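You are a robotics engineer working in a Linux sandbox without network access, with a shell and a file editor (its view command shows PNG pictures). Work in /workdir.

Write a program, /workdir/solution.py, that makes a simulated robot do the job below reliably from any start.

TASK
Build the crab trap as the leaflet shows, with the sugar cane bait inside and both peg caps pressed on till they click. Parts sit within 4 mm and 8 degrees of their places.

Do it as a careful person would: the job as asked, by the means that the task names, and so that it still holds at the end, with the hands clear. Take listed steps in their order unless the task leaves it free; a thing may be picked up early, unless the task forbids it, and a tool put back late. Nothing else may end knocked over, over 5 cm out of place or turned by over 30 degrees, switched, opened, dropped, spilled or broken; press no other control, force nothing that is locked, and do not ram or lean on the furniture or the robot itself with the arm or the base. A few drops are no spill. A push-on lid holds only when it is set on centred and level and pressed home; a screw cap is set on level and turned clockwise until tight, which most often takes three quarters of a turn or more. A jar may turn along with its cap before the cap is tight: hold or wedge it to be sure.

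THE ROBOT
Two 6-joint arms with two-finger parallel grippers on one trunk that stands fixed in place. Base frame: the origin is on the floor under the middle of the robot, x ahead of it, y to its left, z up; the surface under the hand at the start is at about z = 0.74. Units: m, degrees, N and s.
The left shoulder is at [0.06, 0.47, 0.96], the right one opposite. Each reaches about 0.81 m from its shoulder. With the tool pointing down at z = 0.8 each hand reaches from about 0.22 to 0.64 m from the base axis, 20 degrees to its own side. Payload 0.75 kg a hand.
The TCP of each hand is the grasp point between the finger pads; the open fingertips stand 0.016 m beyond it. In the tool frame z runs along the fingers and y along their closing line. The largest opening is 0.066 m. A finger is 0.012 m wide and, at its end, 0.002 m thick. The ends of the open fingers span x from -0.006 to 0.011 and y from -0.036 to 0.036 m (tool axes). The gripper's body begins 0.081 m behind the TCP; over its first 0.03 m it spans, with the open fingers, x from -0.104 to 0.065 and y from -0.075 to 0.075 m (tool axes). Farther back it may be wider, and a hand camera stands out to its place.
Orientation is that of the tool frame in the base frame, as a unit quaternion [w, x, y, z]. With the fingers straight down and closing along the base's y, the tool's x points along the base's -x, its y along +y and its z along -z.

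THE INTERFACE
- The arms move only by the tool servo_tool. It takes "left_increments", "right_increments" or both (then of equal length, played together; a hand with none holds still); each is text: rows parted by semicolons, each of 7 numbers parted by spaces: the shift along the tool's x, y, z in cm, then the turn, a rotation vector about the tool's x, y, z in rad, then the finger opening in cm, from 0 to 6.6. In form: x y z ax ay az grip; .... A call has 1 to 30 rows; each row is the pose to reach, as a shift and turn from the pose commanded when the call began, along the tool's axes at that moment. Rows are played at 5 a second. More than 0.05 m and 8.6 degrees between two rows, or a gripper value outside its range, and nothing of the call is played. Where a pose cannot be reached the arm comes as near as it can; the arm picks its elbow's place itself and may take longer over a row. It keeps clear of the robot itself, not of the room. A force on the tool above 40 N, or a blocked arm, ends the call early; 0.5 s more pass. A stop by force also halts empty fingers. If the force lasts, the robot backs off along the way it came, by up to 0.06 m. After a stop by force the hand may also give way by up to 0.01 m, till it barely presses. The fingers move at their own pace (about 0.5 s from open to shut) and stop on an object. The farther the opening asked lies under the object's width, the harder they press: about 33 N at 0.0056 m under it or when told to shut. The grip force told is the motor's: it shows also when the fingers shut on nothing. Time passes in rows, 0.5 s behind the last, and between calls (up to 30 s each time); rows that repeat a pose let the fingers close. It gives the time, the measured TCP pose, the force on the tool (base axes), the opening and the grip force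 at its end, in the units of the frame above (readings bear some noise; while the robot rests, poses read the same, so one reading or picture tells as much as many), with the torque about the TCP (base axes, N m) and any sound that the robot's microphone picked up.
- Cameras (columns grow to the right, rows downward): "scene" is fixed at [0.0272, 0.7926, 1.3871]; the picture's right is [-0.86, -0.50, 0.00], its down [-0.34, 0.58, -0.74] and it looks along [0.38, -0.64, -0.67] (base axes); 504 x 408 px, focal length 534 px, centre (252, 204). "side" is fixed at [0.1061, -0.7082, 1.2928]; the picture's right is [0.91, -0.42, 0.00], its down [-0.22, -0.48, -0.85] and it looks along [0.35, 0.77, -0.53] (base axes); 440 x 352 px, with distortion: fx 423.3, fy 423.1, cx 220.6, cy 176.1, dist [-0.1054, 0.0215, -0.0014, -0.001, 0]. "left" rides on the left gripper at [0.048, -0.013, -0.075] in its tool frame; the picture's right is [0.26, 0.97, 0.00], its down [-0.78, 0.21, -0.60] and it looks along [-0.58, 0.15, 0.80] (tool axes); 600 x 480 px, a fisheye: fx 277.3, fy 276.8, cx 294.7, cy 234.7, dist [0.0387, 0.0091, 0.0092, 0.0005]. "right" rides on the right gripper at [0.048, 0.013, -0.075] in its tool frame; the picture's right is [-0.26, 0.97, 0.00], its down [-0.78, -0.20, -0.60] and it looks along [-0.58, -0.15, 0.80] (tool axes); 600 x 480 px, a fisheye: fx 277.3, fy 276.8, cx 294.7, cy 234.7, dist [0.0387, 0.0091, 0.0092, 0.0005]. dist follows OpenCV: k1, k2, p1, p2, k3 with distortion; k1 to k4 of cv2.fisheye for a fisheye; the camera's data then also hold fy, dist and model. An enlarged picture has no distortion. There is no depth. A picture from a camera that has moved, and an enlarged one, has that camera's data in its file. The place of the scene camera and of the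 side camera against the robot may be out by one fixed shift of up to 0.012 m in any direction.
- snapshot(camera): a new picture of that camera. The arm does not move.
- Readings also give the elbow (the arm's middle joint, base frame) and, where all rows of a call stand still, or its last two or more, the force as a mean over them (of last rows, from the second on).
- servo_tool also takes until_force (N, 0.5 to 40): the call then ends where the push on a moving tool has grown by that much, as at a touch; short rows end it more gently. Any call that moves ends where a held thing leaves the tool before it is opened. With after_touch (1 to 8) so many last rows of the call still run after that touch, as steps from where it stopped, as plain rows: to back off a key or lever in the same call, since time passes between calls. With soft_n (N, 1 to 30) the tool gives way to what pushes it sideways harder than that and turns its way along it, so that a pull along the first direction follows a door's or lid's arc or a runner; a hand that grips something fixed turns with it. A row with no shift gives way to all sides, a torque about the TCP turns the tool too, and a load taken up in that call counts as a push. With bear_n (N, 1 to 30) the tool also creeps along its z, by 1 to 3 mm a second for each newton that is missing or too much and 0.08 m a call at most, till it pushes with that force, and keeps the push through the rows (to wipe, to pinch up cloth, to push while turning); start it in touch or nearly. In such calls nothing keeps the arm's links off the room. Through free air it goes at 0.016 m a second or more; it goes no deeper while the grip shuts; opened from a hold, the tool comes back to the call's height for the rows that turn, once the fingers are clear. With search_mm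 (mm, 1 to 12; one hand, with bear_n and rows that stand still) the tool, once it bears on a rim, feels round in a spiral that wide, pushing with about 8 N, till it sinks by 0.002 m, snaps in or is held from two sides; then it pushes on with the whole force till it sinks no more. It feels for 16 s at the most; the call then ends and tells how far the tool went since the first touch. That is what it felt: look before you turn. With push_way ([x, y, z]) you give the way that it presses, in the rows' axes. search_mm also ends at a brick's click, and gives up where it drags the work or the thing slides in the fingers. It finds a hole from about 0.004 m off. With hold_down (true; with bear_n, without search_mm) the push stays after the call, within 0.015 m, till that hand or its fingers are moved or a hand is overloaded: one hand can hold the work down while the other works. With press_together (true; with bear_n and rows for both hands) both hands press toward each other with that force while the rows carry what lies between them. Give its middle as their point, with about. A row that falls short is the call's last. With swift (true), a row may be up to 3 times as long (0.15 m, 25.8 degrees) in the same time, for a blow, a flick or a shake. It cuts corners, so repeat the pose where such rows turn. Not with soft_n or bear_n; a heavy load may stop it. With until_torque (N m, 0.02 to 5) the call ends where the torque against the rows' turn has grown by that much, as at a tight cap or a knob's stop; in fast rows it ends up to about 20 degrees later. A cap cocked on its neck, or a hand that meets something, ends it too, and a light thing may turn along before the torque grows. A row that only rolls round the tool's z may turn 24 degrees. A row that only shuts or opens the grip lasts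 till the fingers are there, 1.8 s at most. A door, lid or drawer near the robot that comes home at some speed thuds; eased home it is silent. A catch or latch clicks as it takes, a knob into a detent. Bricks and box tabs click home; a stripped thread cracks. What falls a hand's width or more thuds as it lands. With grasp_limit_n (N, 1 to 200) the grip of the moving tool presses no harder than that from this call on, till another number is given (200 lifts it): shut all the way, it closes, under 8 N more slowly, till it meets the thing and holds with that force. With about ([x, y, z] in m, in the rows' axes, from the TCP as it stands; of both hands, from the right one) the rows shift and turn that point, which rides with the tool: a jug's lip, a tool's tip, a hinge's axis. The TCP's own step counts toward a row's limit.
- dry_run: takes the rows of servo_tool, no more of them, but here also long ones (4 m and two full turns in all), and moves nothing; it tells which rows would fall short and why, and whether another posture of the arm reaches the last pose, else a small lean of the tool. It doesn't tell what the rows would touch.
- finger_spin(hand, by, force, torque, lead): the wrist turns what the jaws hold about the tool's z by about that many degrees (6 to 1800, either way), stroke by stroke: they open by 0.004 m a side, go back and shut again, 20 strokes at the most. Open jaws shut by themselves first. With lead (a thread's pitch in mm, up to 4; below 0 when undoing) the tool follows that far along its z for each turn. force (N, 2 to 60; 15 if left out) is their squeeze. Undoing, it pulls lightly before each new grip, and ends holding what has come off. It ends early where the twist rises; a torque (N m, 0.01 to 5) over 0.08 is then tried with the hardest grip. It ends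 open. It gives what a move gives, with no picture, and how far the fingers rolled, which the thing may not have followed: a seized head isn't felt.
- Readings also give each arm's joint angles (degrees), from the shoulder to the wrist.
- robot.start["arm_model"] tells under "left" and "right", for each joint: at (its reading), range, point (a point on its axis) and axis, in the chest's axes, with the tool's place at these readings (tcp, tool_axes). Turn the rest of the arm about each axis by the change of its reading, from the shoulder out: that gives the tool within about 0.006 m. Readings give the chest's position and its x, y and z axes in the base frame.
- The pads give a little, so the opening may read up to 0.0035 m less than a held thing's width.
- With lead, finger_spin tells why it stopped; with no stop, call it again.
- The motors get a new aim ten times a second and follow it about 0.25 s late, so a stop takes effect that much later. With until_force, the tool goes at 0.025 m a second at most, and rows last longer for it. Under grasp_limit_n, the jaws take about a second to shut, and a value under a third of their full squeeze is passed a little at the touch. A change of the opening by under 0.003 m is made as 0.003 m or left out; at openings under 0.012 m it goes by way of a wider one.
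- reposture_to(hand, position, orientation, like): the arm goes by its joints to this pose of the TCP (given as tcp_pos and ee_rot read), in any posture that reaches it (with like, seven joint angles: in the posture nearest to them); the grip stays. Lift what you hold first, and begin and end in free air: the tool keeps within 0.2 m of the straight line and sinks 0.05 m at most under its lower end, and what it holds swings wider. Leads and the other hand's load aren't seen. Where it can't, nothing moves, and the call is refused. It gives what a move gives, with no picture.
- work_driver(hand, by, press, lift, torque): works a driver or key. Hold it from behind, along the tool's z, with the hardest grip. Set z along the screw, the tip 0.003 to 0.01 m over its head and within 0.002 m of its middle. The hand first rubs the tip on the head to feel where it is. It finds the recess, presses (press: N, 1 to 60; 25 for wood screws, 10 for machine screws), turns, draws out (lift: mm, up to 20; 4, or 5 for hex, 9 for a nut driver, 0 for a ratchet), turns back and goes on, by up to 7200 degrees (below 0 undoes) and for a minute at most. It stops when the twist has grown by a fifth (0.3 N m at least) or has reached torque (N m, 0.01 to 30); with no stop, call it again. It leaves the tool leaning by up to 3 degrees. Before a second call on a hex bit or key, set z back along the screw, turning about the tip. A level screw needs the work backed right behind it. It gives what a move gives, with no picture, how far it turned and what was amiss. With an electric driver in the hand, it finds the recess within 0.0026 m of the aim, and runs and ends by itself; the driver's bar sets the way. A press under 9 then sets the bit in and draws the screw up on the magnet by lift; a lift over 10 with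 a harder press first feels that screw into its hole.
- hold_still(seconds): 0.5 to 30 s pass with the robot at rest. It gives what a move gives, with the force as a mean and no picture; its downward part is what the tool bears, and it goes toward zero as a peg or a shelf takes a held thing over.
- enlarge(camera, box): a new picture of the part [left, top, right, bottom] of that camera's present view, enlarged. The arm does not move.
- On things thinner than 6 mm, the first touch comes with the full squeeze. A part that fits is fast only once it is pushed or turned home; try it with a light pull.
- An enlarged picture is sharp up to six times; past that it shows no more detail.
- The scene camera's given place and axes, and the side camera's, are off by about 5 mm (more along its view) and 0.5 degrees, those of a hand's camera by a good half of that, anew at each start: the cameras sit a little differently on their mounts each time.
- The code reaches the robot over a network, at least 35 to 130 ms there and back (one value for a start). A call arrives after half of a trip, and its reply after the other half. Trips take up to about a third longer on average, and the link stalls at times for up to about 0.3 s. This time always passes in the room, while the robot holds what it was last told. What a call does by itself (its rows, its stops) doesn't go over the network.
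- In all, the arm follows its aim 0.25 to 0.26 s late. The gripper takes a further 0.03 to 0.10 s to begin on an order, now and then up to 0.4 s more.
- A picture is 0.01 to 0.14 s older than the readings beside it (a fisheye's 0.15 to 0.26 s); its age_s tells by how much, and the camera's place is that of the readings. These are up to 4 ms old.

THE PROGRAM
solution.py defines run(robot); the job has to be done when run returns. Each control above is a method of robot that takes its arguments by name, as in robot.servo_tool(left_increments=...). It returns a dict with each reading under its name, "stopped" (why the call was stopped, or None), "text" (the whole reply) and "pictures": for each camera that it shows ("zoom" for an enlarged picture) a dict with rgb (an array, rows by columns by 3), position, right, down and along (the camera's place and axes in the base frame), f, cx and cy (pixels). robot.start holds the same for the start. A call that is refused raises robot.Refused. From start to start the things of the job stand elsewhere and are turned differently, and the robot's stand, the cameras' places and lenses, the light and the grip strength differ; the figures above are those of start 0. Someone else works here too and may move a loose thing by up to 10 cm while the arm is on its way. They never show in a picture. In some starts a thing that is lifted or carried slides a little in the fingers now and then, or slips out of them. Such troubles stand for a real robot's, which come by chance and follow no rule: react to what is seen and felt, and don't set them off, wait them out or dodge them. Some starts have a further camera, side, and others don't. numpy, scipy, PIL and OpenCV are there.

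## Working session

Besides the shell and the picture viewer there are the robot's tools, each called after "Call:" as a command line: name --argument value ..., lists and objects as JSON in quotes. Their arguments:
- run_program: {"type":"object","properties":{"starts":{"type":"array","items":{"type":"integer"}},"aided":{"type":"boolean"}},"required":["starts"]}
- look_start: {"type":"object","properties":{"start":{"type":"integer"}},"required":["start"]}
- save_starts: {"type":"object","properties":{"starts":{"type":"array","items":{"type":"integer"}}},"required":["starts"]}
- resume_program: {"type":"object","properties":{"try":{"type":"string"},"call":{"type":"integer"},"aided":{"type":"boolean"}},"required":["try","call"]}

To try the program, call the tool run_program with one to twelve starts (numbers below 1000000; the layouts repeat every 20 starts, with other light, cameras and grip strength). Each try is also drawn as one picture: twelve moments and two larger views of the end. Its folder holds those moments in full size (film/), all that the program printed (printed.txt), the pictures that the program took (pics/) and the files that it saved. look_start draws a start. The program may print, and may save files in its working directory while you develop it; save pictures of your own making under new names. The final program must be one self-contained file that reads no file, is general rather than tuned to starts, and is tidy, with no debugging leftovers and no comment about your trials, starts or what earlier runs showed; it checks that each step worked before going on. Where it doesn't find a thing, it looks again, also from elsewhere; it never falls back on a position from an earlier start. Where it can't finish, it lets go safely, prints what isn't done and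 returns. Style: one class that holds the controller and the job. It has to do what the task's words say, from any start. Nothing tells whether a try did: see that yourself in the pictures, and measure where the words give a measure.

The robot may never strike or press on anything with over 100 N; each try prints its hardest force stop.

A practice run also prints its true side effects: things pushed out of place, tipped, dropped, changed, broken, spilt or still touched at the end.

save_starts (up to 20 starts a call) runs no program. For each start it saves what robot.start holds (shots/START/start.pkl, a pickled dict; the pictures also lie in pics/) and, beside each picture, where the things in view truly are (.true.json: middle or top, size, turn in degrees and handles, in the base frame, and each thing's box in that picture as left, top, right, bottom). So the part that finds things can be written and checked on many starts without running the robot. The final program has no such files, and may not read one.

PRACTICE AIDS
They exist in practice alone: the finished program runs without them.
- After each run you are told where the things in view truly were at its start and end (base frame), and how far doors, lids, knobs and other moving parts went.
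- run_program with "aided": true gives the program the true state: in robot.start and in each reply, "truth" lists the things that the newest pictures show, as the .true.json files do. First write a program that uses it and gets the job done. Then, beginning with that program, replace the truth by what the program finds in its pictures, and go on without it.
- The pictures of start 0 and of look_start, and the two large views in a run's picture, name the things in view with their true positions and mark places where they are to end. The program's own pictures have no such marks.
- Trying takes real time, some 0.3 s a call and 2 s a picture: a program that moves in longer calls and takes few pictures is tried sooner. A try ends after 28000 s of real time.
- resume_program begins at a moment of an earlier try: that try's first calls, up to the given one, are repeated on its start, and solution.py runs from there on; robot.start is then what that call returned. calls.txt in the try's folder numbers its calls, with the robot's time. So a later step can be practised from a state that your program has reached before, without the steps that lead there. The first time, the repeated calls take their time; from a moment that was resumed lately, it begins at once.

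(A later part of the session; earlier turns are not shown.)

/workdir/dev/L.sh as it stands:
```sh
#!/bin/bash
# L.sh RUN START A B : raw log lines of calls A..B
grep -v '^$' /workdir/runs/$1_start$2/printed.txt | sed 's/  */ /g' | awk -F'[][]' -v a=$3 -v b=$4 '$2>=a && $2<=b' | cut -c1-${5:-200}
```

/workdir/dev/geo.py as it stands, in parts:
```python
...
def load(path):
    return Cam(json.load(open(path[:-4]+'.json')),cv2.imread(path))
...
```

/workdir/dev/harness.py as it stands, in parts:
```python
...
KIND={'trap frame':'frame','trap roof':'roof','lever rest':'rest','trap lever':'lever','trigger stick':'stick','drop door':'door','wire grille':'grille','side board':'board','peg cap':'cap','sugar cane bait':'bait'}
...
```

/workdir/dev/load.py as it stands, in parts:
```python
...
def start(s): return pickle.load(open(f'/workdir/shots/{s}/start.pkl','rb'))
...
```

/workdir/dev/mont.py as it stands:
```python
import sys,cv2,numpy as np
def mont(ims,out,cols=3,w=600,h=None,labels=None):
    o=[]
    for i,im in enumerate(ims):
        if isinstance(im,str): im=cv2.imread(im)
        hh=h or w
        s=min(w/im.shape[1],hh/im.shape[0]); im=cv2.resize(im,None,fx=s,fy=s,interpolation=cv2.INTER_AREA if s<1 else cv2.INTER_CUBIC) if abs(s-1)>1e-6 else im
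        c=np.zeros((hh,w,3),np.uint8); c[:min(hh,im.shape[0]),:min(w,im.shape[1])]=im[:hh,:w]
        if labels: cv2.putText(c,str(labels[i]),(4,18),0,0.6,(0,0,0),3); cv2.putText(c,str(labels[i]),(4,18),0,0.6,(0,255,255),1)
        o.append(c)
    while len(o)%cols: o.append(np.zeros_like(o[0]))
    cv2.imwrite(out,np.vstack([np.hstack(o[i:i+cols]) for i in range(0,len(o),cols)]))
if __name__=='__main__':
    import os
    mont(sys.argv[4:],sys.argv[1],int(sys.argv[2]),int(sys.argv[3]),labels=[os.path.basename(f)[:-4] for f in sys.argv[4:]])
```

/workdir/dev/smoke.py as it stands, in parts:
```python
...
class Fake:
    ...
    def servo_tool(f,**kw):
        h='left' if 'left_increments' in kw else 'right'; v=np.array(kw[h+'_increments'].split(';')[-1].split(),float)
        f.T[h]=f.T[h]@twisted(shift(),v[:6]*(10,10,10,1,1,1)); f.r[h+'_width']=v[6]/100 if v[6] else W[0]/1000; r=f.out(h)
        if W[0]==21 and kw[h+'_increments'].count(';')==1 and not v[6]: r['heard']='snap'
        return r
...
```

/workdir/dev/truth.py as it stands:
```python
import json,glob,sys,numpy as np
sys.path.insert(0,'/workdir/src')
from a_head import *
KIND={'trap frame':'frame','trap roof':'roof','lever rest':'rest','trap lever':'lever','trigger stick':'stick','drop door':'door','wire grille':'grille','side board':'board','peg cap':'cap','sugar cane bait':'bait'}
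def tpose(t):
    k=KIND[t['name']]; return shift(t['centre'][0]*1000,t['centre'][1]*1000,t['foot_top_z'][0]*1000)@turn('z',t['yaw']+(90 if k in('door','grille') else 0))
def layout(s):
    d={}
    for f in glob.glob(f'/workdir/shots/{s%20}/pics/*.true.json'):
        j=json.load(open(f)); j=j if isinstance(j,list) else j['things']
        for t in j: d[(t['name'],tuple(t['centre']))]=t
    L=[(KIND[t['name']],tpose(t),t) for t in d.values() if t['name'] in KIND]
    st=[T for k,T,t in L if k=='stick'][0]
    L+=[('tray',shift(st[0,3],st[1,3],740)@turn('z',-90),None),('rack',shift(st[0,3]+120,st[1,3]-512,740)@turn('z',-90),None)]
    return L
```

```bash
cd /workdir && dev/L.sh 028 82 171 190 260; cat > dev/calls.py <<'E'
"""calls.py RUN START A B: compact readings of calls"""
from load import *
C=pickle.load(open('/workdir/runs/%s_start%s/calls.pkl'%tuple(sys.argv[1:3]),'rb'))
kind=sys.argv[5] if len(sys.argv)>5 else None
for i in range(int(sys.argv[3]),int(sys.argv[4])+1):
    n,k,r=C[i-1]
    tr=' '.join('%s y%d t%d'%((np.array(u['centre'])*1000).round().astype(int),u['yaw'],u['tilt']) for u in r.get('truth') or [] if KIND.get(u['name'])==kind)
    if n=='snapshot': print(i,'snap',k['camera'],tr); continue
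    h=k.get('hand') or [x for x in k if 'incr' in x][0].split('_')[0]
    rows=k.get(h+'_increments','').split(';')
    print(i,n[:5],h[0],'%.1fs'%r['time'],len(rows),rows[-1].split()[-1:] ,{a:b for a,b in k.items() if a.endswith('_n')},(np.array(r[h+'_tcp_pos'])*1000).round(1),'w%.1f'%(r[h+'_width']*1000),'g%.0f'%r[h+'_grip_force'],'F',np.round(r[h+'_force']),r.get('heard') or '',(r['stopped'] or '')[:200])
E
python3 dev/calls.py 028 82 172 186 grille; python3 dev/calls.py 028 106 75 84 board;  python3 dev/calls.py 028 97 353 364 lever
```

```text
[171] LOOK r trap 539 0.79/0.8/0 frame 316 0.78/0.8/1 
[171] PLACED board True [0.3 0 0.1 0.1 0.2 0.1] err [-0.1 0.6 0.4] 272s
[171] WAY grille right 6 grip [4 -1 72] [-0.17 0.14 -0.98]
[174] LOOK r trap 246 0.64/0.5/3 frame 156 0.58/0.5/1 
[176] LOOK r trap 72 0.66/1.0/1 frame 31 0.36/1.0/1!! grille 90 0.62/1.0/3 (w 105 0.35/5) 
[177] took [0.9 4.9 -3.8 -1 0.1 0.1]
[180] ! servo_tool stopped in row 5 (right hand): the held thing left the tool; the commanded pose is now the measured one
[180] TROUBLE the right arm was stopped: stopped in row 5 (right hand): the held thing left the tool; the commanded pose is now the measured one
[180] TROUBLE the right arm was stopped: stopped in row 5 (right hand): the held thing left the tool; the commanded pose is now the measured one
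[185] REVIEW grille [-1.1 12.6 8 0 0 0.1] 0.82
[185] LOOK r trap 40 0.77/1.0/1 frame 37 0.76/1.0/1 grille 72 0.60/0.9/4 (w 92 0.53/7) <grille 0.82/90 0.81/86> 
[185] WAY grille right 2 grip [1 0 74] [0.26 0 -0.97]
[187] LOOK r trap 391 0.65/0.9/1 frame 321 0.61/0.9/2 grille 115 0.11/1.0/2!! (w 77 0.55/10) 
[189] LOOK r trap 174 0.60/1.0/1 frame 123 0.52/0.9/2 grille 139 0.49/0.9/11!! (w 190 0.41/2) <grille 0.68/163 0.65/175> 
[189] TROUBLE the grille is not where it was
172 servo r 278.8s 30 ['2.70000'] {} [ 610.2 -184.9  875.7] w27.0 g0 F [-16.  -8.  -1.]  
173 servo r 279.9s 2 ['2.70000'] {} [ 610.4 -184.7  875.8] w27.0 g0 F [-16.  -7.  -1.]  
174 snap right [ 612 -177  785] y0 t0
175 servo r 282.3s 7 ['2.70000'] {} [ 610.1 -183.   821.8] w27.0 g0 F [1. 1. 3.]  
176 snap right [ 612 -177  785] y0 t0
177 servo r 285.6s 4 ['0.00000'] {'grasp_limit_n': 8} [ 606.2 -183.7  815.8] w7.2 g16 F [-12.  -4.   2.]  
178 servo r 287.6s 7 ['0.00000'] {} [ 606.6 -186.9  851.6] w7.2 g16 F [ 3.  2. -5.]  
179 servo r 288.8s 3 ['0.00000'] {'grasp_limit_n': 200} [ 606.4 -186.5  852.3] w7.2 g16 F [ 3.  1. -4.]  
180 servo r 291.4s 30 ['0.00000'] {} [ 545.6 -218.9  930.5] w0.0 g25 F [-2.  0. -0.]  stopped in row 5 (right hand): the held thing left the tool; the commanded pose is now the measured one
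181 servo r 292.8s 3 ['1.20000'] {} [ 545.4 -219.   930.5] w12.0 g0 F [-2.  0. -0.]  
182 servo r 295.1s 8 ['1.20000'] {} [ 545.1 -218.4  986.8] w12.0 g0 F [ 2.  0. -5.]  
183 repos r 295.9s 1 [] {} [ 544.1 -218.6  986.9] w12.0 g0 F [-3. -2. -4.]  
184 servo r 299.8s 16 ['6.60000'] {} [ 516.2 -215.8  987.9] w65.8 g0 F [14.  7.  2.]  
185 snap right [ 605 -199  770] y0 t90
186 servo r 304.5s 16 ['2.70000'] {} [ 543.6 -216.3  877.3] w26.8 g0 F [-14. -10.  -1.]  
75 snap right [ 438 -135  785] y-90 t0 [ 500 -135  785] y-90 t0
76 servo r 127.8s 7 ['2.70000'] {} [ 438.3 -191.8  811.9] w26.9 g0 F [-1. -0.  2.]  
77 snap right [ 438 -135  785] y-90 t0 [ 500 -135  785] y-90 t0
78 servo r 129.7s 4 ['0.00000'] {'grasp_limit_n': 200} [ 438.6 -191.3  811.2] w7.0 g33 F [3. 2. 4.]  
79 servo r 131.7s 7 ['0.00000'] {} [ 438.7 -192.2  847.7] w0.0 g26 F [1. 0. 0.]  stopped in row 6 (right hand): the held thing left the tool; the commanded pose is now the measured one
80 servo r 133.2s 3 ['1.20000'] {} [ 438.7 -192.2  847.7] w12.0 g0 F [1. 1. 1.]  
81 servo r 135.4s 8 ['1.20000'] {} [ 441.9 -190.7  902.5] w12.0 g0 F [ 1. -0. -5.]  
82 repos r 136.2s 1 [] {} [ 442.  -190.6  902.8] w12.0 g0 F [ 0. -0. -4.]  
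83 servo r 140.0s 16 ['6.60000'] {} [ 404.2 -133.3  989.4] w65.5 g0 F [ 1.  0. -4.]  
84 snap right [ 439 -137  785] y-90 t0 [ 500 -135  785] y-90 t0
353 servo l 526.8s 25 ['3.10000'] {} [380.  534.  814.7] w31.1 g0 F [ 7.  1. -4.]  
354 snap left [368 533 746] y-10 t0
355 servo l 529.6s 7 ['3.10000'] {} [379.8 531.  758.5] w31.1 g0 F [-2. -0.  3.]  
356 snap left [368 533 746] y-10 t0
357 servo l 531.6s 4 ['0.00000'] {'grasp_limit_n': 200} [379.7 530.3 757.8] w10.7 g28 F [-2. -1.  2.]  
358 servo l 533.6s 7 ['0.00000'] {} [378.6 529.  794.6] w10.7 g28 F [-0. -1. -6.]  
359 servo l 538.2s 17 ['0.00000'] {} [486.1 380.8 785.4] w0.0 g20 F [1. 0. 0.]  stopped in row 17 (left hand): the held thing left the tool; the commanded pose is now the measured one
360 servo l 539.6s 3 ['1.20000'] {} [486.2 380.8 785.4] w11.8 g0 F [ 2.  0. -1.]  
361 servo l 541.8s 8 ['1.20000'] {} [489.1 380.3 838.4] w11.8 g0 F [ 0.  0. -5.]  
362 repos l 542.6s 1 [] {} [489.4 379.9 839.3] w11.8 g0 F [ 4. -0. -4.]  
363 servo l 546.4s 16 ['6.60000'] {} [449.8 393.1 989.3] w65.9 g0 F [ 6. -0. -1.]  
364 snap left [491 394 746] y-88 t0
```

```bash
cd /workdir && python3 - <<'E'
import pickle,glob
for d in sorted(glob.glob('runs/02[78]_start*')):
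    C=pickle.load(open(d+'/calls.pkl','rb'))
    for i,(n,k,r) in enumerate(C):
        if k.get('grasp_limit_n')==8:
            h=[x for x in k if 'incr' in x][0].split('_')[0]
            print(d[-12:],i+1,[(round(r[h+'_width']*1000,1),round(r[h+'_grip_force'])) for n,k,r in C[i:i+30] if n!='snapshot'][:22:2])
E
python3 dev/calls.py 028 90 178 192 board; dev/L.sh 028 90 113 192 200 | grep -v ' rub '
```

```text
/027_start83 379 [(12.2, 5), (10.8, 31), (10.8, 31), (10.8, 31), (23.9, 0), (30.8, 0), (10.8, 31), (10.8, 31), (10.8, 30), (10.8, 31), (10.8, 31)]
/027_start84 385 [(27.8, 6), (27.3, 23), (27.3, 23), (27.3, 23), (27.3, 23), (27.3, 23), (27.3, 22), (27.3, 22), (27.3, 22), (40.3, 0), (31.2, 0)]
/027_start86 192 [(8.0, 17), (7.1, 14), (7.1, 15), (7.1, 14), (7.1, 14), (7.1, 14), (7.1, 14), (7.1, 15), (7.1, 15), (7.1, 15), (7.1, 14)]
028_start106 199 [(7.6, 21), (7.0, 19), (7.0, 18), (7.0, 19), (7.0, 19), (7.0, 19), (7.0, 19), (7.0, 19), (7.0, 20), (7.0, 18), (7.0, 19)]
028_start106 373 [(28.0, 6), (27.4, 31), (27.2, 30), (27.2, 31), (27.2, 31), (27.2, 31), (27.2, 30), (27.2, 31), (27.2, 31), (27.2, 31), (40.3, 0)]
/028_start82 177 [(7.2, 16), (7.2, 16), (12.0, 0), (12.0, 0), (26.8, 0), (38.8, 0), (65.8, 0), (38.8, 0), (65.8, 0), (38.8, 0), (65.8, 0)]
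/028_start88 186 [(7.8, 12), (7.2, 11), (7.2, 11), (7.2, 11), (7.2, 11), (7.2, 11), (7.2, 11), (7.2, 11), (7.2, 11), (7.2, 11), (7.5, 11)]
/028_start93 327 [(28.1, 7), (27.4, 32), (27.4, 32), (27.4, 31), (27.4, 31), (27.4, 32), (27.4, 32), (27.4, 31), (27.4, 32), (27.4, 31), (40.3, 0)]
/028_start95 210 [(10.7, 8), (7.1, 17), (7.1, 17), (7.1, 17), (7.1, 17), (7.1, 18), (7.1, 17), (7.1, 17), (7.1, 17), (7.1, 18), (7.1, 17)]
/028_start95 373 [(8.2, 16), (7.3, 14), (7.3, 14), (7.3, 14), (7.3, 14), (7.3, 14), (7.3, 15), (7.3, 15), (7.3, 14), (7.3, 15), (20.4, 0)]
/028_start98 193 [(7.7, 13), (7.4, 12), (7.4, 12), (7.4, 12), (7.4, 12), (7.4, 12), (7.4, 12), (7.4, 12), (7.4, 12), (7.4, 12), (7.4, 12)]
178 servo r 251.3s 1 ['0.00000'] {} [ 389.4 -130.8  933. ] w7.0 g33 F [-2.  0.  4.]  
179 servo r 252.1s 1 ['0.00000'] {} [ 388.9 -131.8  932.9] w7.0 g33 F [4. 4. 8.]  
180 servo r 252.9s 1 ['0.00000'] {} [ 389.2 -130.6  932.9] w7.0 g33 F [3. 3. 8.]  
181 servo r 253.6s 1 ['0.00000'] {} [ 388.7 -131.9  932.9] w7.0 g33 F [-5. -2.  7.]  
182 servo r 254.4s 1 ['0.00000'] {} [ 389.3 -130.3  932.7] w7.0 g33 F [0. 1. 9.]  
183 servo r 255.1s 1 ['0.00000'] {} [ 388.9 -132.   932.8] w7.0 g33 F [-8. -4.  6.]  
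184 servo r 255.9s 1 ['0.00000'] {} [ 389.  -130.2  932.4] w7.0 g33 F [ 5.  3. 11.]  
185 servo r 256.6s 1 ['0.00000'] {} [ 388.4 -132.2  932.1] w7.0 g33 F [-11.  -5.   3.]  
186 snap right [348 -18 793] y-21 t0 [ 351 -120  896] y160 t13
187 servo r 259.9s 7 ['0.00000'] {} [ 389.1 -133.9  962.6] w7.0 g33 F [-0.  0. -5.]  
188 repos r 260.7s 1 [] {} [ 389.2 -133.8  962.9] w7.0 g33 F [ 4.  4. -2.]  
189 servo r 262.4s 30 ['0.00000'] {} [ 380.9 -140.9 1078. ] w7.0 g33 F [ 5.  4. -2.]  
190 repos r 263.2s 1 [] {} [ 381.1 -140.  1074.7] w7.0 g33 F [3. 2. 2.]  
191 servo r 264.0s 30 ['0.00000'] {} [ 379.  -142.  1076.6] w7.0 g33 F [ 0.  1. -3.]  
192 repos r 264.8s 1 [] {} [ 379.5 -141.6 1076. ] w7.0 g33 F [-1. -1.  1.]  
[113] LOOK r trap 497 0.71/0.6/2 frame 313 0.71/0.6/11 
[113] PLACED board True [0.1 1 0.1 0.1 0.2 0] err [0.1 -0.2 0.4] 172s
[113] WAY board right 2 grip [-41 0 66] [-0.09 0 -1]
[116] LOOK r board 219 0.65/0.8/8 (w 212 0.65/6) 
[118] LOOK r board 219 0.46/0.7/4!! (w 154 0.59/3) 
[120] took [0.1 0.5 -0.6 -0.3 0.2 0.1]
[124] LOOK r trap 283 0.75/1.0/1 frame 207 0.73/1.0/2 board 131 0.65/0.6/4 (w 129 0.70/2) | slid [0.5 0.5 0.9] err [7.9 0.1 0.3]
[124] off [-1.4 -0.2 137.2 0.2 -1.2 0]
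[126] LOOK r trap 292 0.75/1.0/0 frame 212 0.72/1.0/1 board 128 0.66/0.6/0 (w 130 0.69/1) | slid [0.5 0.5 1.2] err [7.1 0.2 0]
[126] off [-2.9 1.1 126.5 0.1 -0.3 0]
[137] LOOK r trap 319 0.75/1.0/2 frame 234 0.73/1.0/3 board 115 0.72/0.6/9 | slid [0.5 0.7 7.2] err [7.8 -0.9 0]
[137] off [3.6 -1 107.7 -0.2 -6.1 0]
[140] LOOK r trap 303 0.78/1.0/2 frame 211 0.77/1.0/2 board 115 0.68/0.5/5 (w 112 0.69/2) | slid [0.8 0.7 7.5] err [6.8 0.4 0.4]
[140] off [-1.6 -1.2 124.1 -0.1 -0.4 0.2]
[152] LOOK r trap 312 0.77/1.0/2 frame 218 0.75/1.0/3 board 109 0.64/0.5/7 (w 110 0.69/7) | slid [0.7 0.7 10.3] err [7.2 1.6 -2.7]
[152] off [0.4 1.5 108.2 0.3 -2.9 0.2]
[154] LOOK r trap 315 0.75/1.0/20 (w 314 0.75/1) frame 221 0.69/1.0/15 board 110 0.36/0.4/2!! (w 110 0.49/15) | slid [0.6 0.6 10.4] err [16.3 1 -14.5]
[155] LOOK r trap 332 0.76/1.0/4 frame 221 0.72/1.0/5 board 103 0.58/0.6/16 (w 104 0.61/13) | slid [-27.5 12.6 36.2] err [33 -0.4 12.3]
[155] off [-11.4 4.5 63.7 0.4 -25.1 -1.6]
[158] LOOK r trap 366 0.59/0.8/4 (w 366 0.59/1) frame 244 0.63/0.8/8 board 106 0.47/0.3/17!! (w 92 0.51/5) bait 18 0.10/0.0/0!! | slid [-27.6 12.7 36.2] err [35.6 0.4 -3.1]
[159] LOOK r trap 373 0.59/0.8/0 (w 366 0.59/0) frame 244 0.64/0.8/2 board 115 0.66/0.5/20 (w 99 0.58/13) bait 31 0.16/0.0/0!! | slid [-15.3 39.2 38.8] err [37.9 1.1 28.1]
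[159] off [-2.6 2.1 97.5 2.9 -2.9 0.6]
[161] LOOK r trap 417 0.61/0.8/2 (w 418 0.61/1) frame 273 0.59/0.8/3 board 105 0.66/0.6/2 (w 104 0.65/2) bait 37 0.29/0.0/0!! | slid [-15.4 38.8 39.1] err [40.1 2.2 24.7]
[161] off [0.4 0.9 92.8 0.3 -0.4 -0.1]
[163] LOOK r trap 414 0.59/0.8/1 (w 414 0.59/0) frame 272 0.63/0.8/4 board 105 0.59/0.3/7 (w 103 0.66/2) bait 37 0.30/0.0/0!! | slid [-15.5 37.8 39.1] err [39.9 2.6 22.1]
[163] off [-0.1 1.4 93.4 0.3 0 0]
[165] LOOK r trap 411 0.57/0.8/0 (w 412 0.57/0) frame 268 0.61/0.8/1 board 104 0.49/0.5/3!! (w 99 0.63/3) bait 25 0.13/0.0/0!! | slid [-16.9 34.3 43] err [37.7 2.5 20.5]
[165] off [3.7 1 93.1 0.2 -3.9 0.4]
[186] LOOK r trap 398 0.49/0.8/2!! (w 416 0.48/1) frame 247 0.56/0.8/5 board 100 0.47/0.4/5!! (w 88 0.68/10) board 115 0.46/1.0/0!! rest 36 0.29/0.0/1!! bait 16 0.07/0.0/0!! | slid [-4.3 23.9 48] err 
[186] off [17.7 -1.5 89.6 0.2 -4.6 1.4]
[186] TROUBLE the frame is not where it was
[187] TROUBLE the frame is not where it was
[189] TROUBLE the right arm was stopped: row 5 (row 5: joint 5 at its end (1 is at the shoulder); short by 0.012 m and 1.0 degrees)
[191] TROUBLE the right arm was stopped: row 1 (row 1: joint 5 at its end (1 is at the shoulder); short by 0.027 m and 0.0 degrees)
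```

```bash
cd /workdir && python3 dev/calls.py 027 83 379 383;  python3 dev/calls.py 028 98 193 198; python3 dev/calls.py 028 90 114 126 board; cd runs/028_start90; python3 ../../dev/mont.py /tmp/m.png 2 780 look_0116.jpg look_0118.jpg look_0124.jpg look_0137.jpg
```

```text
379 servo l 538.5s 4 ['0.00000'] {'grasp_limit_n': 8} [224.1 559.8 761.4] w12.2 g5 F [-0.  0.  2.]  
380 servo l 540.4s 7 ['0.00000'] {} [222.4 561.6 797.2] w11.3 g11 F [-2.  0. -5.]  
381 servo l 541.6s 3 ['0.00000'] {'grasp_limit_n': 200} [222.7 561.6 797.4] w10.8 g31 F [ 0.  0. -4.]  
382 servo l 549.2s 30 ['0.00000'] {} [419.  401.4 952.5] w10.8 g31 F [-7.  1. -2.]  
383 servo l 552.4s 13 ['0.00000'] {} [436.9 343.8 786.9] w10.8 g31 F [ 1. -1.  3.]  
193 servo r 281.4s 4 ['0.00000'] {'grasp_limit_n': 8} [ 561.  -132.   815.9] w7.7 g13 F [ 0. -0.  4.]  
194 servo r 283.4s 7 ['0.00000'] {} [ 559.4 -131.3  850.7] w7.4 g12 F [-0.  0. -4.]  
195 servo r 284.8s 3 ['0.00000'] {'grasp_limit_n': 200} [ 559.9 -131.2  851.9] w7.4 g12 F [ 6.  4. -4.]  
196 servo r 292.2s 30 ['0.00000'] {} [257.2 -90.6 931.7] w7.4 g12 F [ 6. 11. -1.]  
197 servo r 294.6s 9 ['0.00000'] {} [333.9  20.7 943.1] w7.4 g12 F [-10. -16.  -4.]  
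198 snap right [397 600 757] y-90 t0 [450 600 757] y-90 t0 [503 600 757] y-90 t0 [472 672 763] y0 t0
114 servo r 178.7s 30 ['2.70000'] {} [ 419.8 -233.7  958.2] w27.0 g0 F [9. 4. 0.]  
115 servo r 182.3s 15 ['2.70000'] {} [ 398.2 -295.   868.9] w27.0 g0 F [ 0. -0.  3.]  
116 snap right [348 -16 793] y-23 t0 [ 400 -335  785] y-90 t0
117 servo r 184.6s 7 ['2.70000'] {} [ 395.6 -294.2  815.6] w27.0 g0 F [2. 2. 2.]  
118 snap right [348 -16 793] y-23 t0 [ 400 -335  785] y-90 t0
119 servo r 185.6s 1 ['2.70000'] {} [ 399.9 -302.9  814.2] w27.0 g0 F [2. 2. 1.]  
120 servo r 187.2s 4 ['0.00000'] {'grasp_limit_n': 200} [ 399.4 -303.5  814.3] w7.0 g33 F [-2. -0.  1.]  
121 servo r 189.2s 7 ['0.00000'] {} [ 399.  -303.9  850.4] w7.0 g33 F [-1. -1. -6.]  
122 servo r 195.8s 30 ['0.00000'] {} [ 378.4 -189.8 1091.3] w7.0 g33 F [-4. -5. -4.]  
123 servo r 200.6s 21 ['0.00000'] {} [ 344.8 -119.6  958.6] w7.0 g34 F [4. 5. 2.]  
124 snap right [348 -16 793] y-23 t0 [ 316 -106  930] y158 t0
125 servo r 202.5s 5 ['0.00000'] {} [ 345.  -118.1  947.2] w7.0 g33 F [-0.  2.  2.]  
126 snap right [348 -16 793] y-23 t0 [ 315 -104  919] y158 t1
```

View /tmp/m.png

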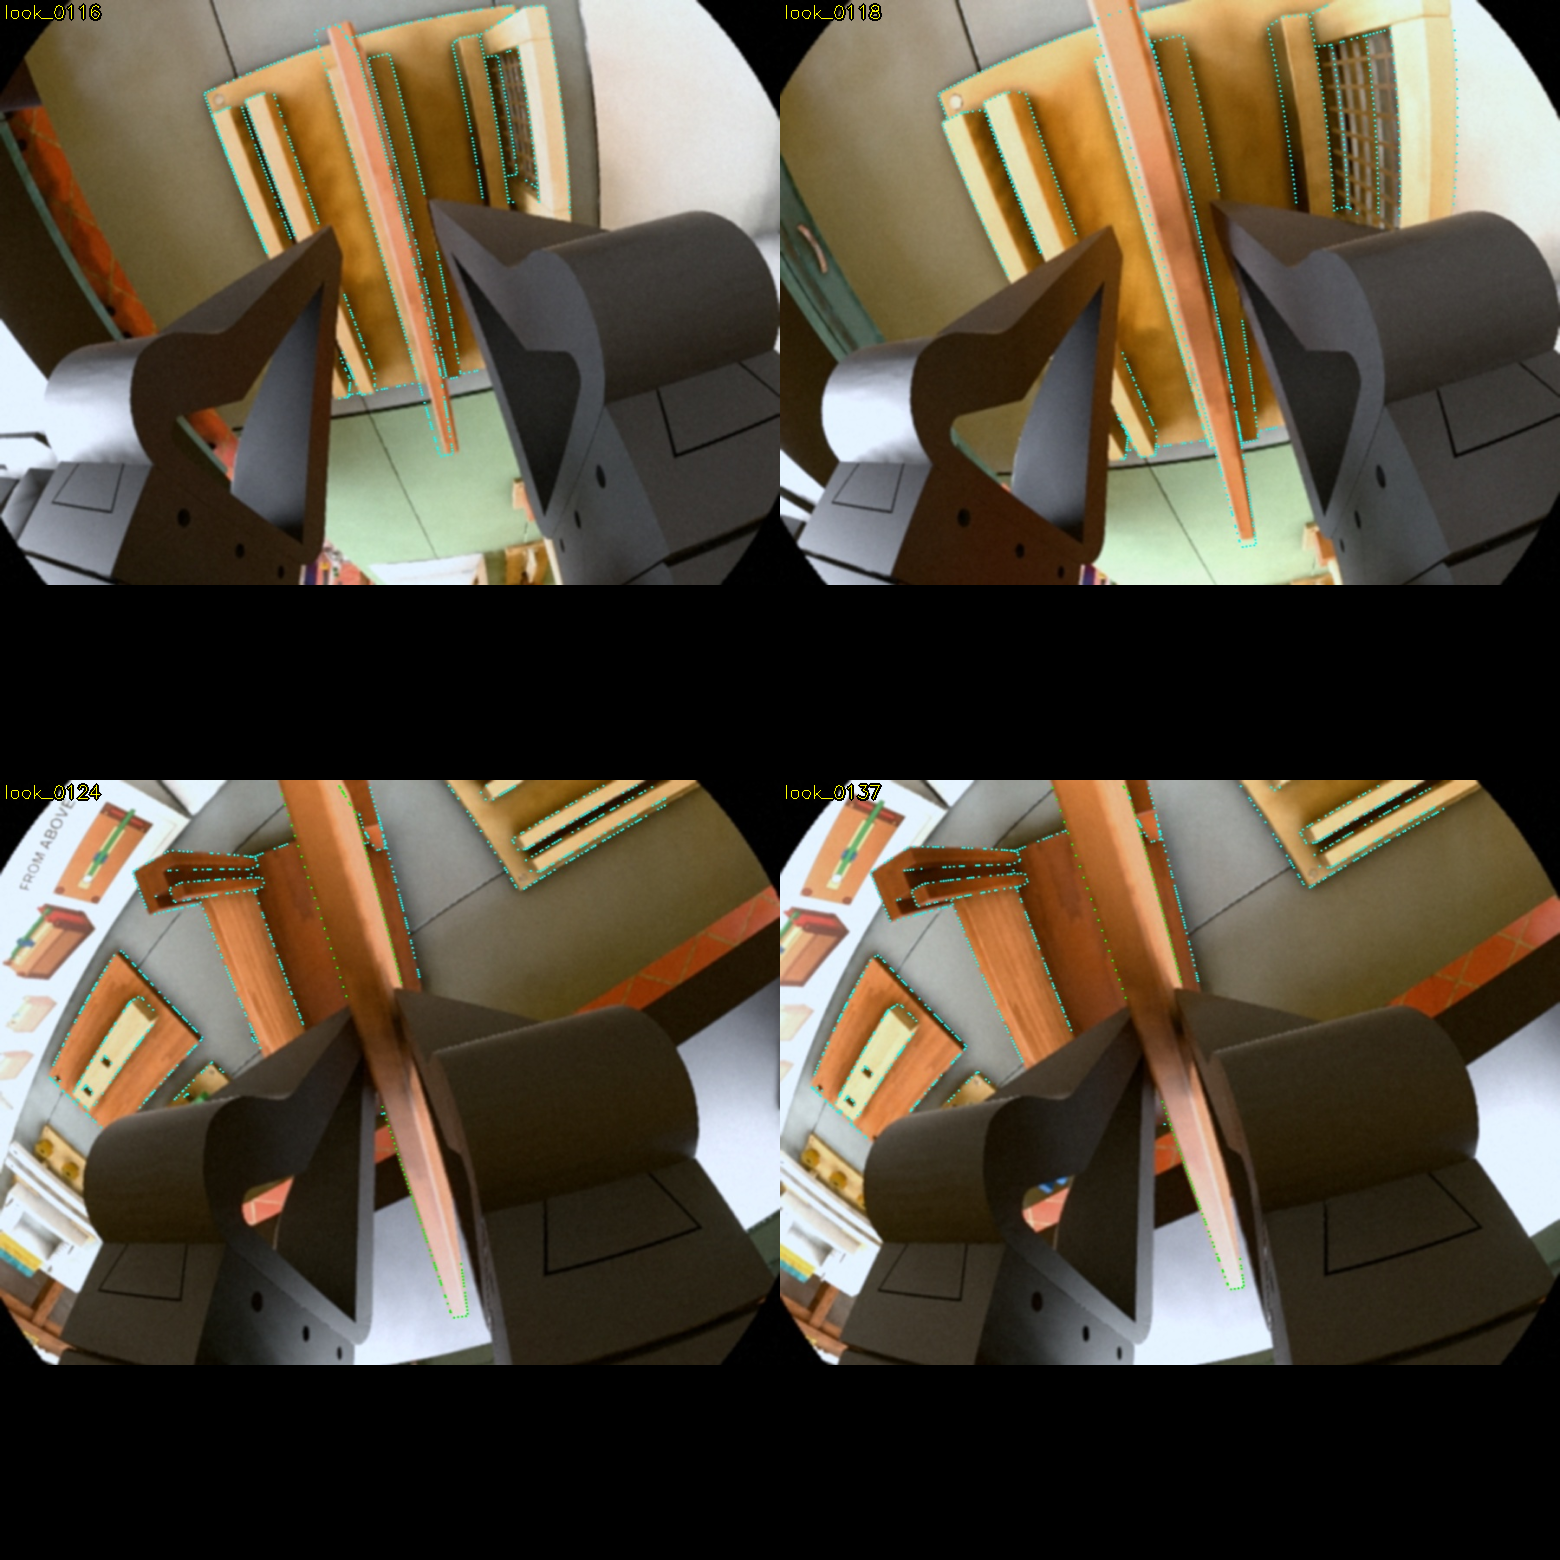

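```bash
cd /workdir && cat > solution.py <<'E'
def run(robot):
    def g(o,rows=3,**kw):
        r=robot.servo_tool(right_increments="; ".join(["0 0 0 0 0 0 %.3f"%(o/10)]*rows),**kw)
        print(o,kw,round(r['right_width']*1000,1),r['right_grip_force'],r['stopped'],r['time'],[k for k in r if 'grip' in k or 'open' in k][2:]); return r
    r=g(0,grasp_limit_n=200); print(r['text'])
    g(0,8)
    g(3.5)
    g(0)
    g(2)
    g(0,grasp_limit_n=40)
    g(5.5)
    g(0)
E
python3 dev/calls.py 028 90 189 192; python3 - <<'E'
import pickle
C=pickle.load(open('/workdir/runs/028_start90/calls.pkl','rb'))
for i in range(186,196): print(i+1,C[i][0],C[i][2].get('right_joint angles'))
s=pickle.load(open('/workdir/shots/0/start.pkl','rb')); print([j['range'] for j in s['arm_model']['right']['joints']] if 'joints' in s['arm_model']['right'] else s['arm_model']['right'])
E
cd runs; python3 ../dev/mont.py /tmp/m.png 2 700 028_start98/look_0236.jpg 028_start95/look_0248.jpg
```

```text
189 servo r 262.4s 30 ['0.00000'] {} [ 380.9 -140.9 1078. ] w7.0 g33 F [ 5.  4. -2.]  
190 repos r 263.2s 1 [] {} [ 381.1 -140.  1074.7] w7.0 g33 F [3. 2. 2.]  
191 servo r 264.0s 30 ['0.00000'] {} [ 379.  -142.  1076.6] w7.0 g33 F [ 0.  1. -3.]  
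192 repos r 264.8s 1 [] {} [ 379.5 -141.6 1076. ] w7.0 g33 F [-1. -1.  1.]  
187 servo_tool [33.1, 40.0, 0.0, 56.8, 32.1, 107.0, -122.0]
188 reposture_to [33.1, 39.9, 0.0, 56.8, 32.1, 107.0, -122.0]
189 servo_tool [32.8, 39.8, 0.0, 35.3, 39.1, 125.5, -107.2]
190 reposture_to [32.8, 39.7, 0.0, 36.1, 39.0, 124.8, -107.2]
191 servo_tool [32.8, 39.7, 0.0, 36.0, 39.4, 125.8, -106.2]
192 reposture_to [32.8, 39.8, 0.0, 36.0, 39.3, 125.7, -106.2]
193 servo_tool [32.8, 39.8, 0.0, 36.9, 39.2, 125.4, -106.1]
194 reposture_to [32.8, 39.8, 0.0, 37.9, 39.2, 124.8, -106.1]
195 servo_tool [32.8, 39.8, 0.0, 37.6, 39.4, 125.9, -105.2]
196 reposture_to [32.8, 39.8, 0.0, 37.7, 39.2, 125.5, -105.2]
{'at': [50.07, 7.27, 0.0, 75.72, 0.16, 98.08, 49.81], 'range': [[-175.0, 175.0], [-104.0, 70.0], [0.0, 0.0], [2.0, 178.0], [-175.0, 175.0], [-105.0, 126.0], [-175.0, 175.0]], 'point': [[0.06, -0.47, -0.048], [0.06, -0.47, 0.0], [0.06, -0.47, 0.0], [0.1223, -0.3956, 0.2901], [0.2497, -0.2434, 0.3145], [0.3134, -0.1673, 0.3267], [0.3119, -0.1686, 0.2219]], 'axis': [[0.0, 0.0, 1.0], [-0.7668, 0.6419, 0.0], [0.0, 0.0, 0.0], [-0.7668, 0.6419, 0.0], [0.6371, 0.7611, 0.122], [-0.767, 0.6416, 0.0028], [-0.0142, -0.0125, -0.9998]], 'slides': [False, False, False, False, False, False, False], 'tcp': [0.3107, -0.1698, 0.1269], 'tool_axes': [[-0.9999, -0.0041, 0.0134], [-0.0042, 0.9999, -0.0125], [-0.0134, -0.0125, -0.9998]]}
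```

Call:
resume_program --try "028_start98" --call 194 --aided true

```text
start 98: the program ran to its end; ended at 295 s after 8 calls; force stops 0; side effects: wtrap grille is still touched; picture: runs/029_start98/film.png
truly, at the start (base frame, m): trap frame middle [0.533, 0.093, 0.806], turned -97.0 degrees; sugar cane bait middle [0.401, 0.045, 0.76], turned 41.0 degrees; side board middle [0.438, -0.185, 0.785], turned -90.0 degrees; side board middle [0.5, -0.185, 0.785], turned -90.0 degrees; wire grille middle [0.562, -0.127, 0.785], turned 0.0 degrees; trap roof middle [0.54, 0.373, 0.753], turned -90.0 degrees; drop door middle [0.562, -0.243, 0.818], turned 0.0 degrees; lever rest middle [0.369, 0.42, 0.779], turned 168.0 degrees; trap lever middle [0.436, 0.369, 0.764], turned -90.0 degrees; trigger stick middle [0.38, 0.327, 0.807], turned -90.0 degrees; peg cap middle [0.421, 0.149, 0.75], turned 31.0 degrees; peg cap middle [0.324, 0.499, 0.75], turned -148.0 degrees; hummingbird feeder leaflet middle [0.721, -0.117, 0.873], turned 90.0 degrees
truly, at the end (base frame, m): trap frame middle [0.331, -0.084, 0.806], turned -89.0 degrees; sugar cane bait middle [0.33, -0.022, 0.776], turned -56.0 degrees; side board middle [0.283, -0.085, 0.793], turned -89.0 degrees; side board middle [0.378, -0.082, 0.793], turned 91.0 degrees; wire grille middle [0.562, -0.126, 0.824], turned 0.0 degrees; trap roof middle [0.54, 0.373, 0.753], turned -90.0 degrees; drop door middle [0.562, -0.243, 0.818], turned 0.0 degrees; lever rest middle [0.369, 0.42, 0.779], turned 168.0 degrees; trap lever middle [0.436, 0.369, 0.764], turned -90.0 degrees; trigger stick middle [0.38, 0.327, 0.807], turned -90.0 degrees; peg cap middle [0.311, 0.198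, 0.75], turned 22.0 degrees; peg cap middle [0.324, 0.499, 0.75], turned -148.0 degrees; hummingbird feeder leaflet middle [0.721, -0.117, 0.873], turned 90.0 degrees; brass thumb nut middle [0.397, 0.6, 0.757], turned -90.0 degrees; brass thumb nut middle [0.45, 0.6, 0.757], turned -90.0 degrees; perch ring middle [0.922, -0.227, 0.75], turned 90.0 degrees
0 {'grasp_limit_n': 200} 7.4 11.9 None 284.8 []
time: 284.8
left_tcp_pos: [0.2813, 0.4761, 1.0775]
left_ee_rot: [-0.015, -0.018, 0.999, 0.021]
left_force: [0.0, -0.7, 0.3]
left_mean force: [-0.09, 0.09, 0.03]
left_ft_torque: [-0.01, -0.05, 0.02]
left_width: 0.036
left_grip_force: 0.1
left_joint angles: [0.6, -24.8, 0.0, 111.0, -2.4, 95.6, 2.4]
left_elbow: [-0.0121, 0.4711, 1.2569]
right_tcp_pos: [0.5598, -0.1311, 0.8517]
right_ee_rot: [-0.056, 0.715, -0.696, 0.01]
right_force: [6.0, 4.9, -4.3]
right_mean force: [0.43, 0.59, -4.51]
right_ft_torque: [-0.07, 0.0, -0.02]
right_width: 0.0074
right_grip_force: 11.9
right_joint angles: [34.1, 56.3, 0.0, 38.8, 0.1, 78.5, -57.5]
right_elbow: [0.294, -0.312, 1.0769]
right joints allow a turn about the tool's z of: [230.0, -110.0]
chest position: [0.0002, -0.0001, 0.9599]
chest axes: [[1.0, 0.0, 0.0], [0.0, 1.0, 0.0], [0.0, 0.0, 1.0]]
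0 {} 7.4 12.0 None 287.0 []
3.5 {} 7.1 19.1 None 288.6 []
0 {} 7.1 19.7 None 289.8 []
2 {} 7.1 20.0 None 291.0 []
0 {'grasp_limit_n': 40} 7.1 19.5 None 292.2 []
5.5 {} 7.1 19.8 None 293.4 []
0 {} 7.1 19.3 None 294.6 []
```

View /tmp/m.png

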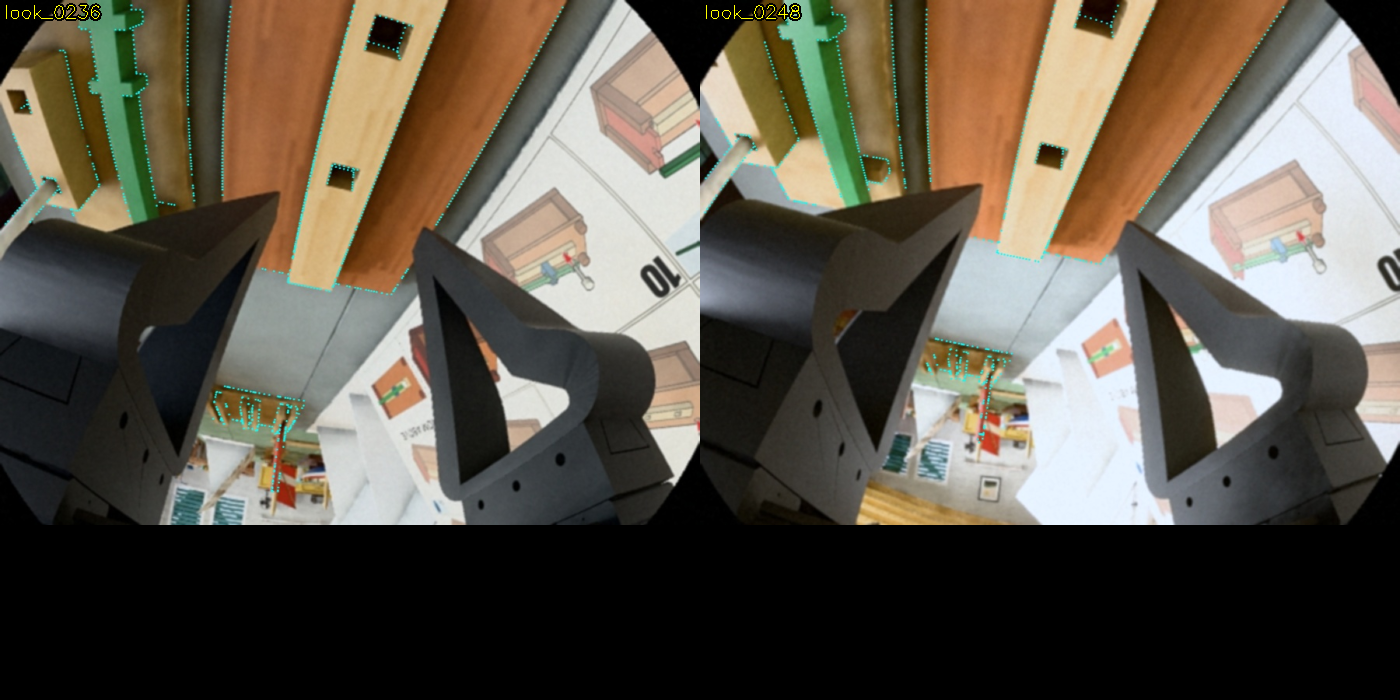

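```bash
cd /workdir && cat > solution.py <<'E'
def run(robot):
    def g(o,rows=3,**kw):
        r=robot.servo_tool(right_increments="; ".join(["0 0 0 0 0 0 %.3f"%(o/10)]*rows),**kw)
        print(o,kw,round(r['right_width']*1000,1),r['right_grip_force'],r['stopped'],r['time']); return r
    g(1.0,grasp_limit_n=200)
    g(0)
    g(3.05)
    g(0)
    g(6.5)
    g(0)
E
```

```text
(no output)
```

Call:
resume_program --try "028_start98" --call 194

```text
start 98: the program ran to its end; ended at 301 s after 6 calls; force stops 0; side effects: wtrap grille is still touched; picture: runs/030_start98/film.png
truly, at the start (base frame, m): trap frame middle [0.533, 0.093, 0.806], turned -97.0 degrees; sugar cane bait middle [0.401, 0.045, 0.76], turned 41.0 degrees; side board middle [0.438, -0.185, 0.785], turned -90.0 degrees; side board middle [0.5, -0.185, 0.785], turned -90.0 degrees; wire grille middle [0.562, -0.127, 0.785], turned 0.0 degrees; trap roof middle [0.54, 0.373, 0.753], turned -90.0 degrees; drop door middle [0.562, -0.243, 0.818], turned 0.0 degrees; lever rest middle [0.369, 0.42, 0.779], turned 168.0 degrees; trap lever middle [0.436, 0.369, 0.764], turned -90.0 degrees; trigger stick middle [0.38, 0.327, 0.807], turned -90.0 degrees; peg cap middle [0.421, 0.149, 0.75], turned 31.0 degrees; peg cap middle [0.324, 0.499, 0.75], turned -148.0 degrees; hummingbird feeder leaflet middle [0.721, -0.117, 0.873], turned 90.0 degrees
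truly, at the end (base frame, m): trap frame middle [0.331, -0.084, 0.806], turned -89.0 degrees; sugar cane bait middle [0.33, -0.022, 0.776], turned -56.0 degrees; side board middle [0.283, -0.085, 0.793], turned -89.0 degrees; side board middle [0.378, -0.082, 0.793], turned 91.0 degrees; wire grille middle [0.561, -0.126, 0.826], turned 0.0 degrees; trap roof middle [0.54, 0.373, 0.753], turned -90.0 degrees; drop door middle [0.562, -0.243, 0.818], turned 0.0 degrees; lever rest middle [0.369, 0.42, 0.779], turned 168.0 degrees; trap lever middle [0.436, 0.369, 0.764], turned -90.0 degrees; trigger stick middle [0.38, 0.327, 0.807], turned -90.0 degrees; peg cap middle [0.311, 0.198, 0.75], turned 22.0 degrees; peg cap middle [0.324, 0.499, 0.75], turned -148.0 degrees; hummingbird feeder leaflet middle [0.721, -0.117, 0.873], turned 90.0 degrees; brass thumb nut middle [0.397, 0.6, 0.757], turned -90.0 degrees; brass thumb nut middle [0.45, 0.6, 0.757], turned -90.0 degrees; perch ring middle [0.922, -0.227, 0.75], turned 90.0 degrees
1.0 {'grasp_limit_n': 200} 7.4 11.9 None 289.4
0 {} 7.4 12.0 None 295.4
3.05 {} 7.1 19.5 None 297.4
0 {} 7.1 19.3 None 298.6
6.5 {} 7.1 20.1 None 299.8
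0 {} 7.1 20.3 None 301.0
```

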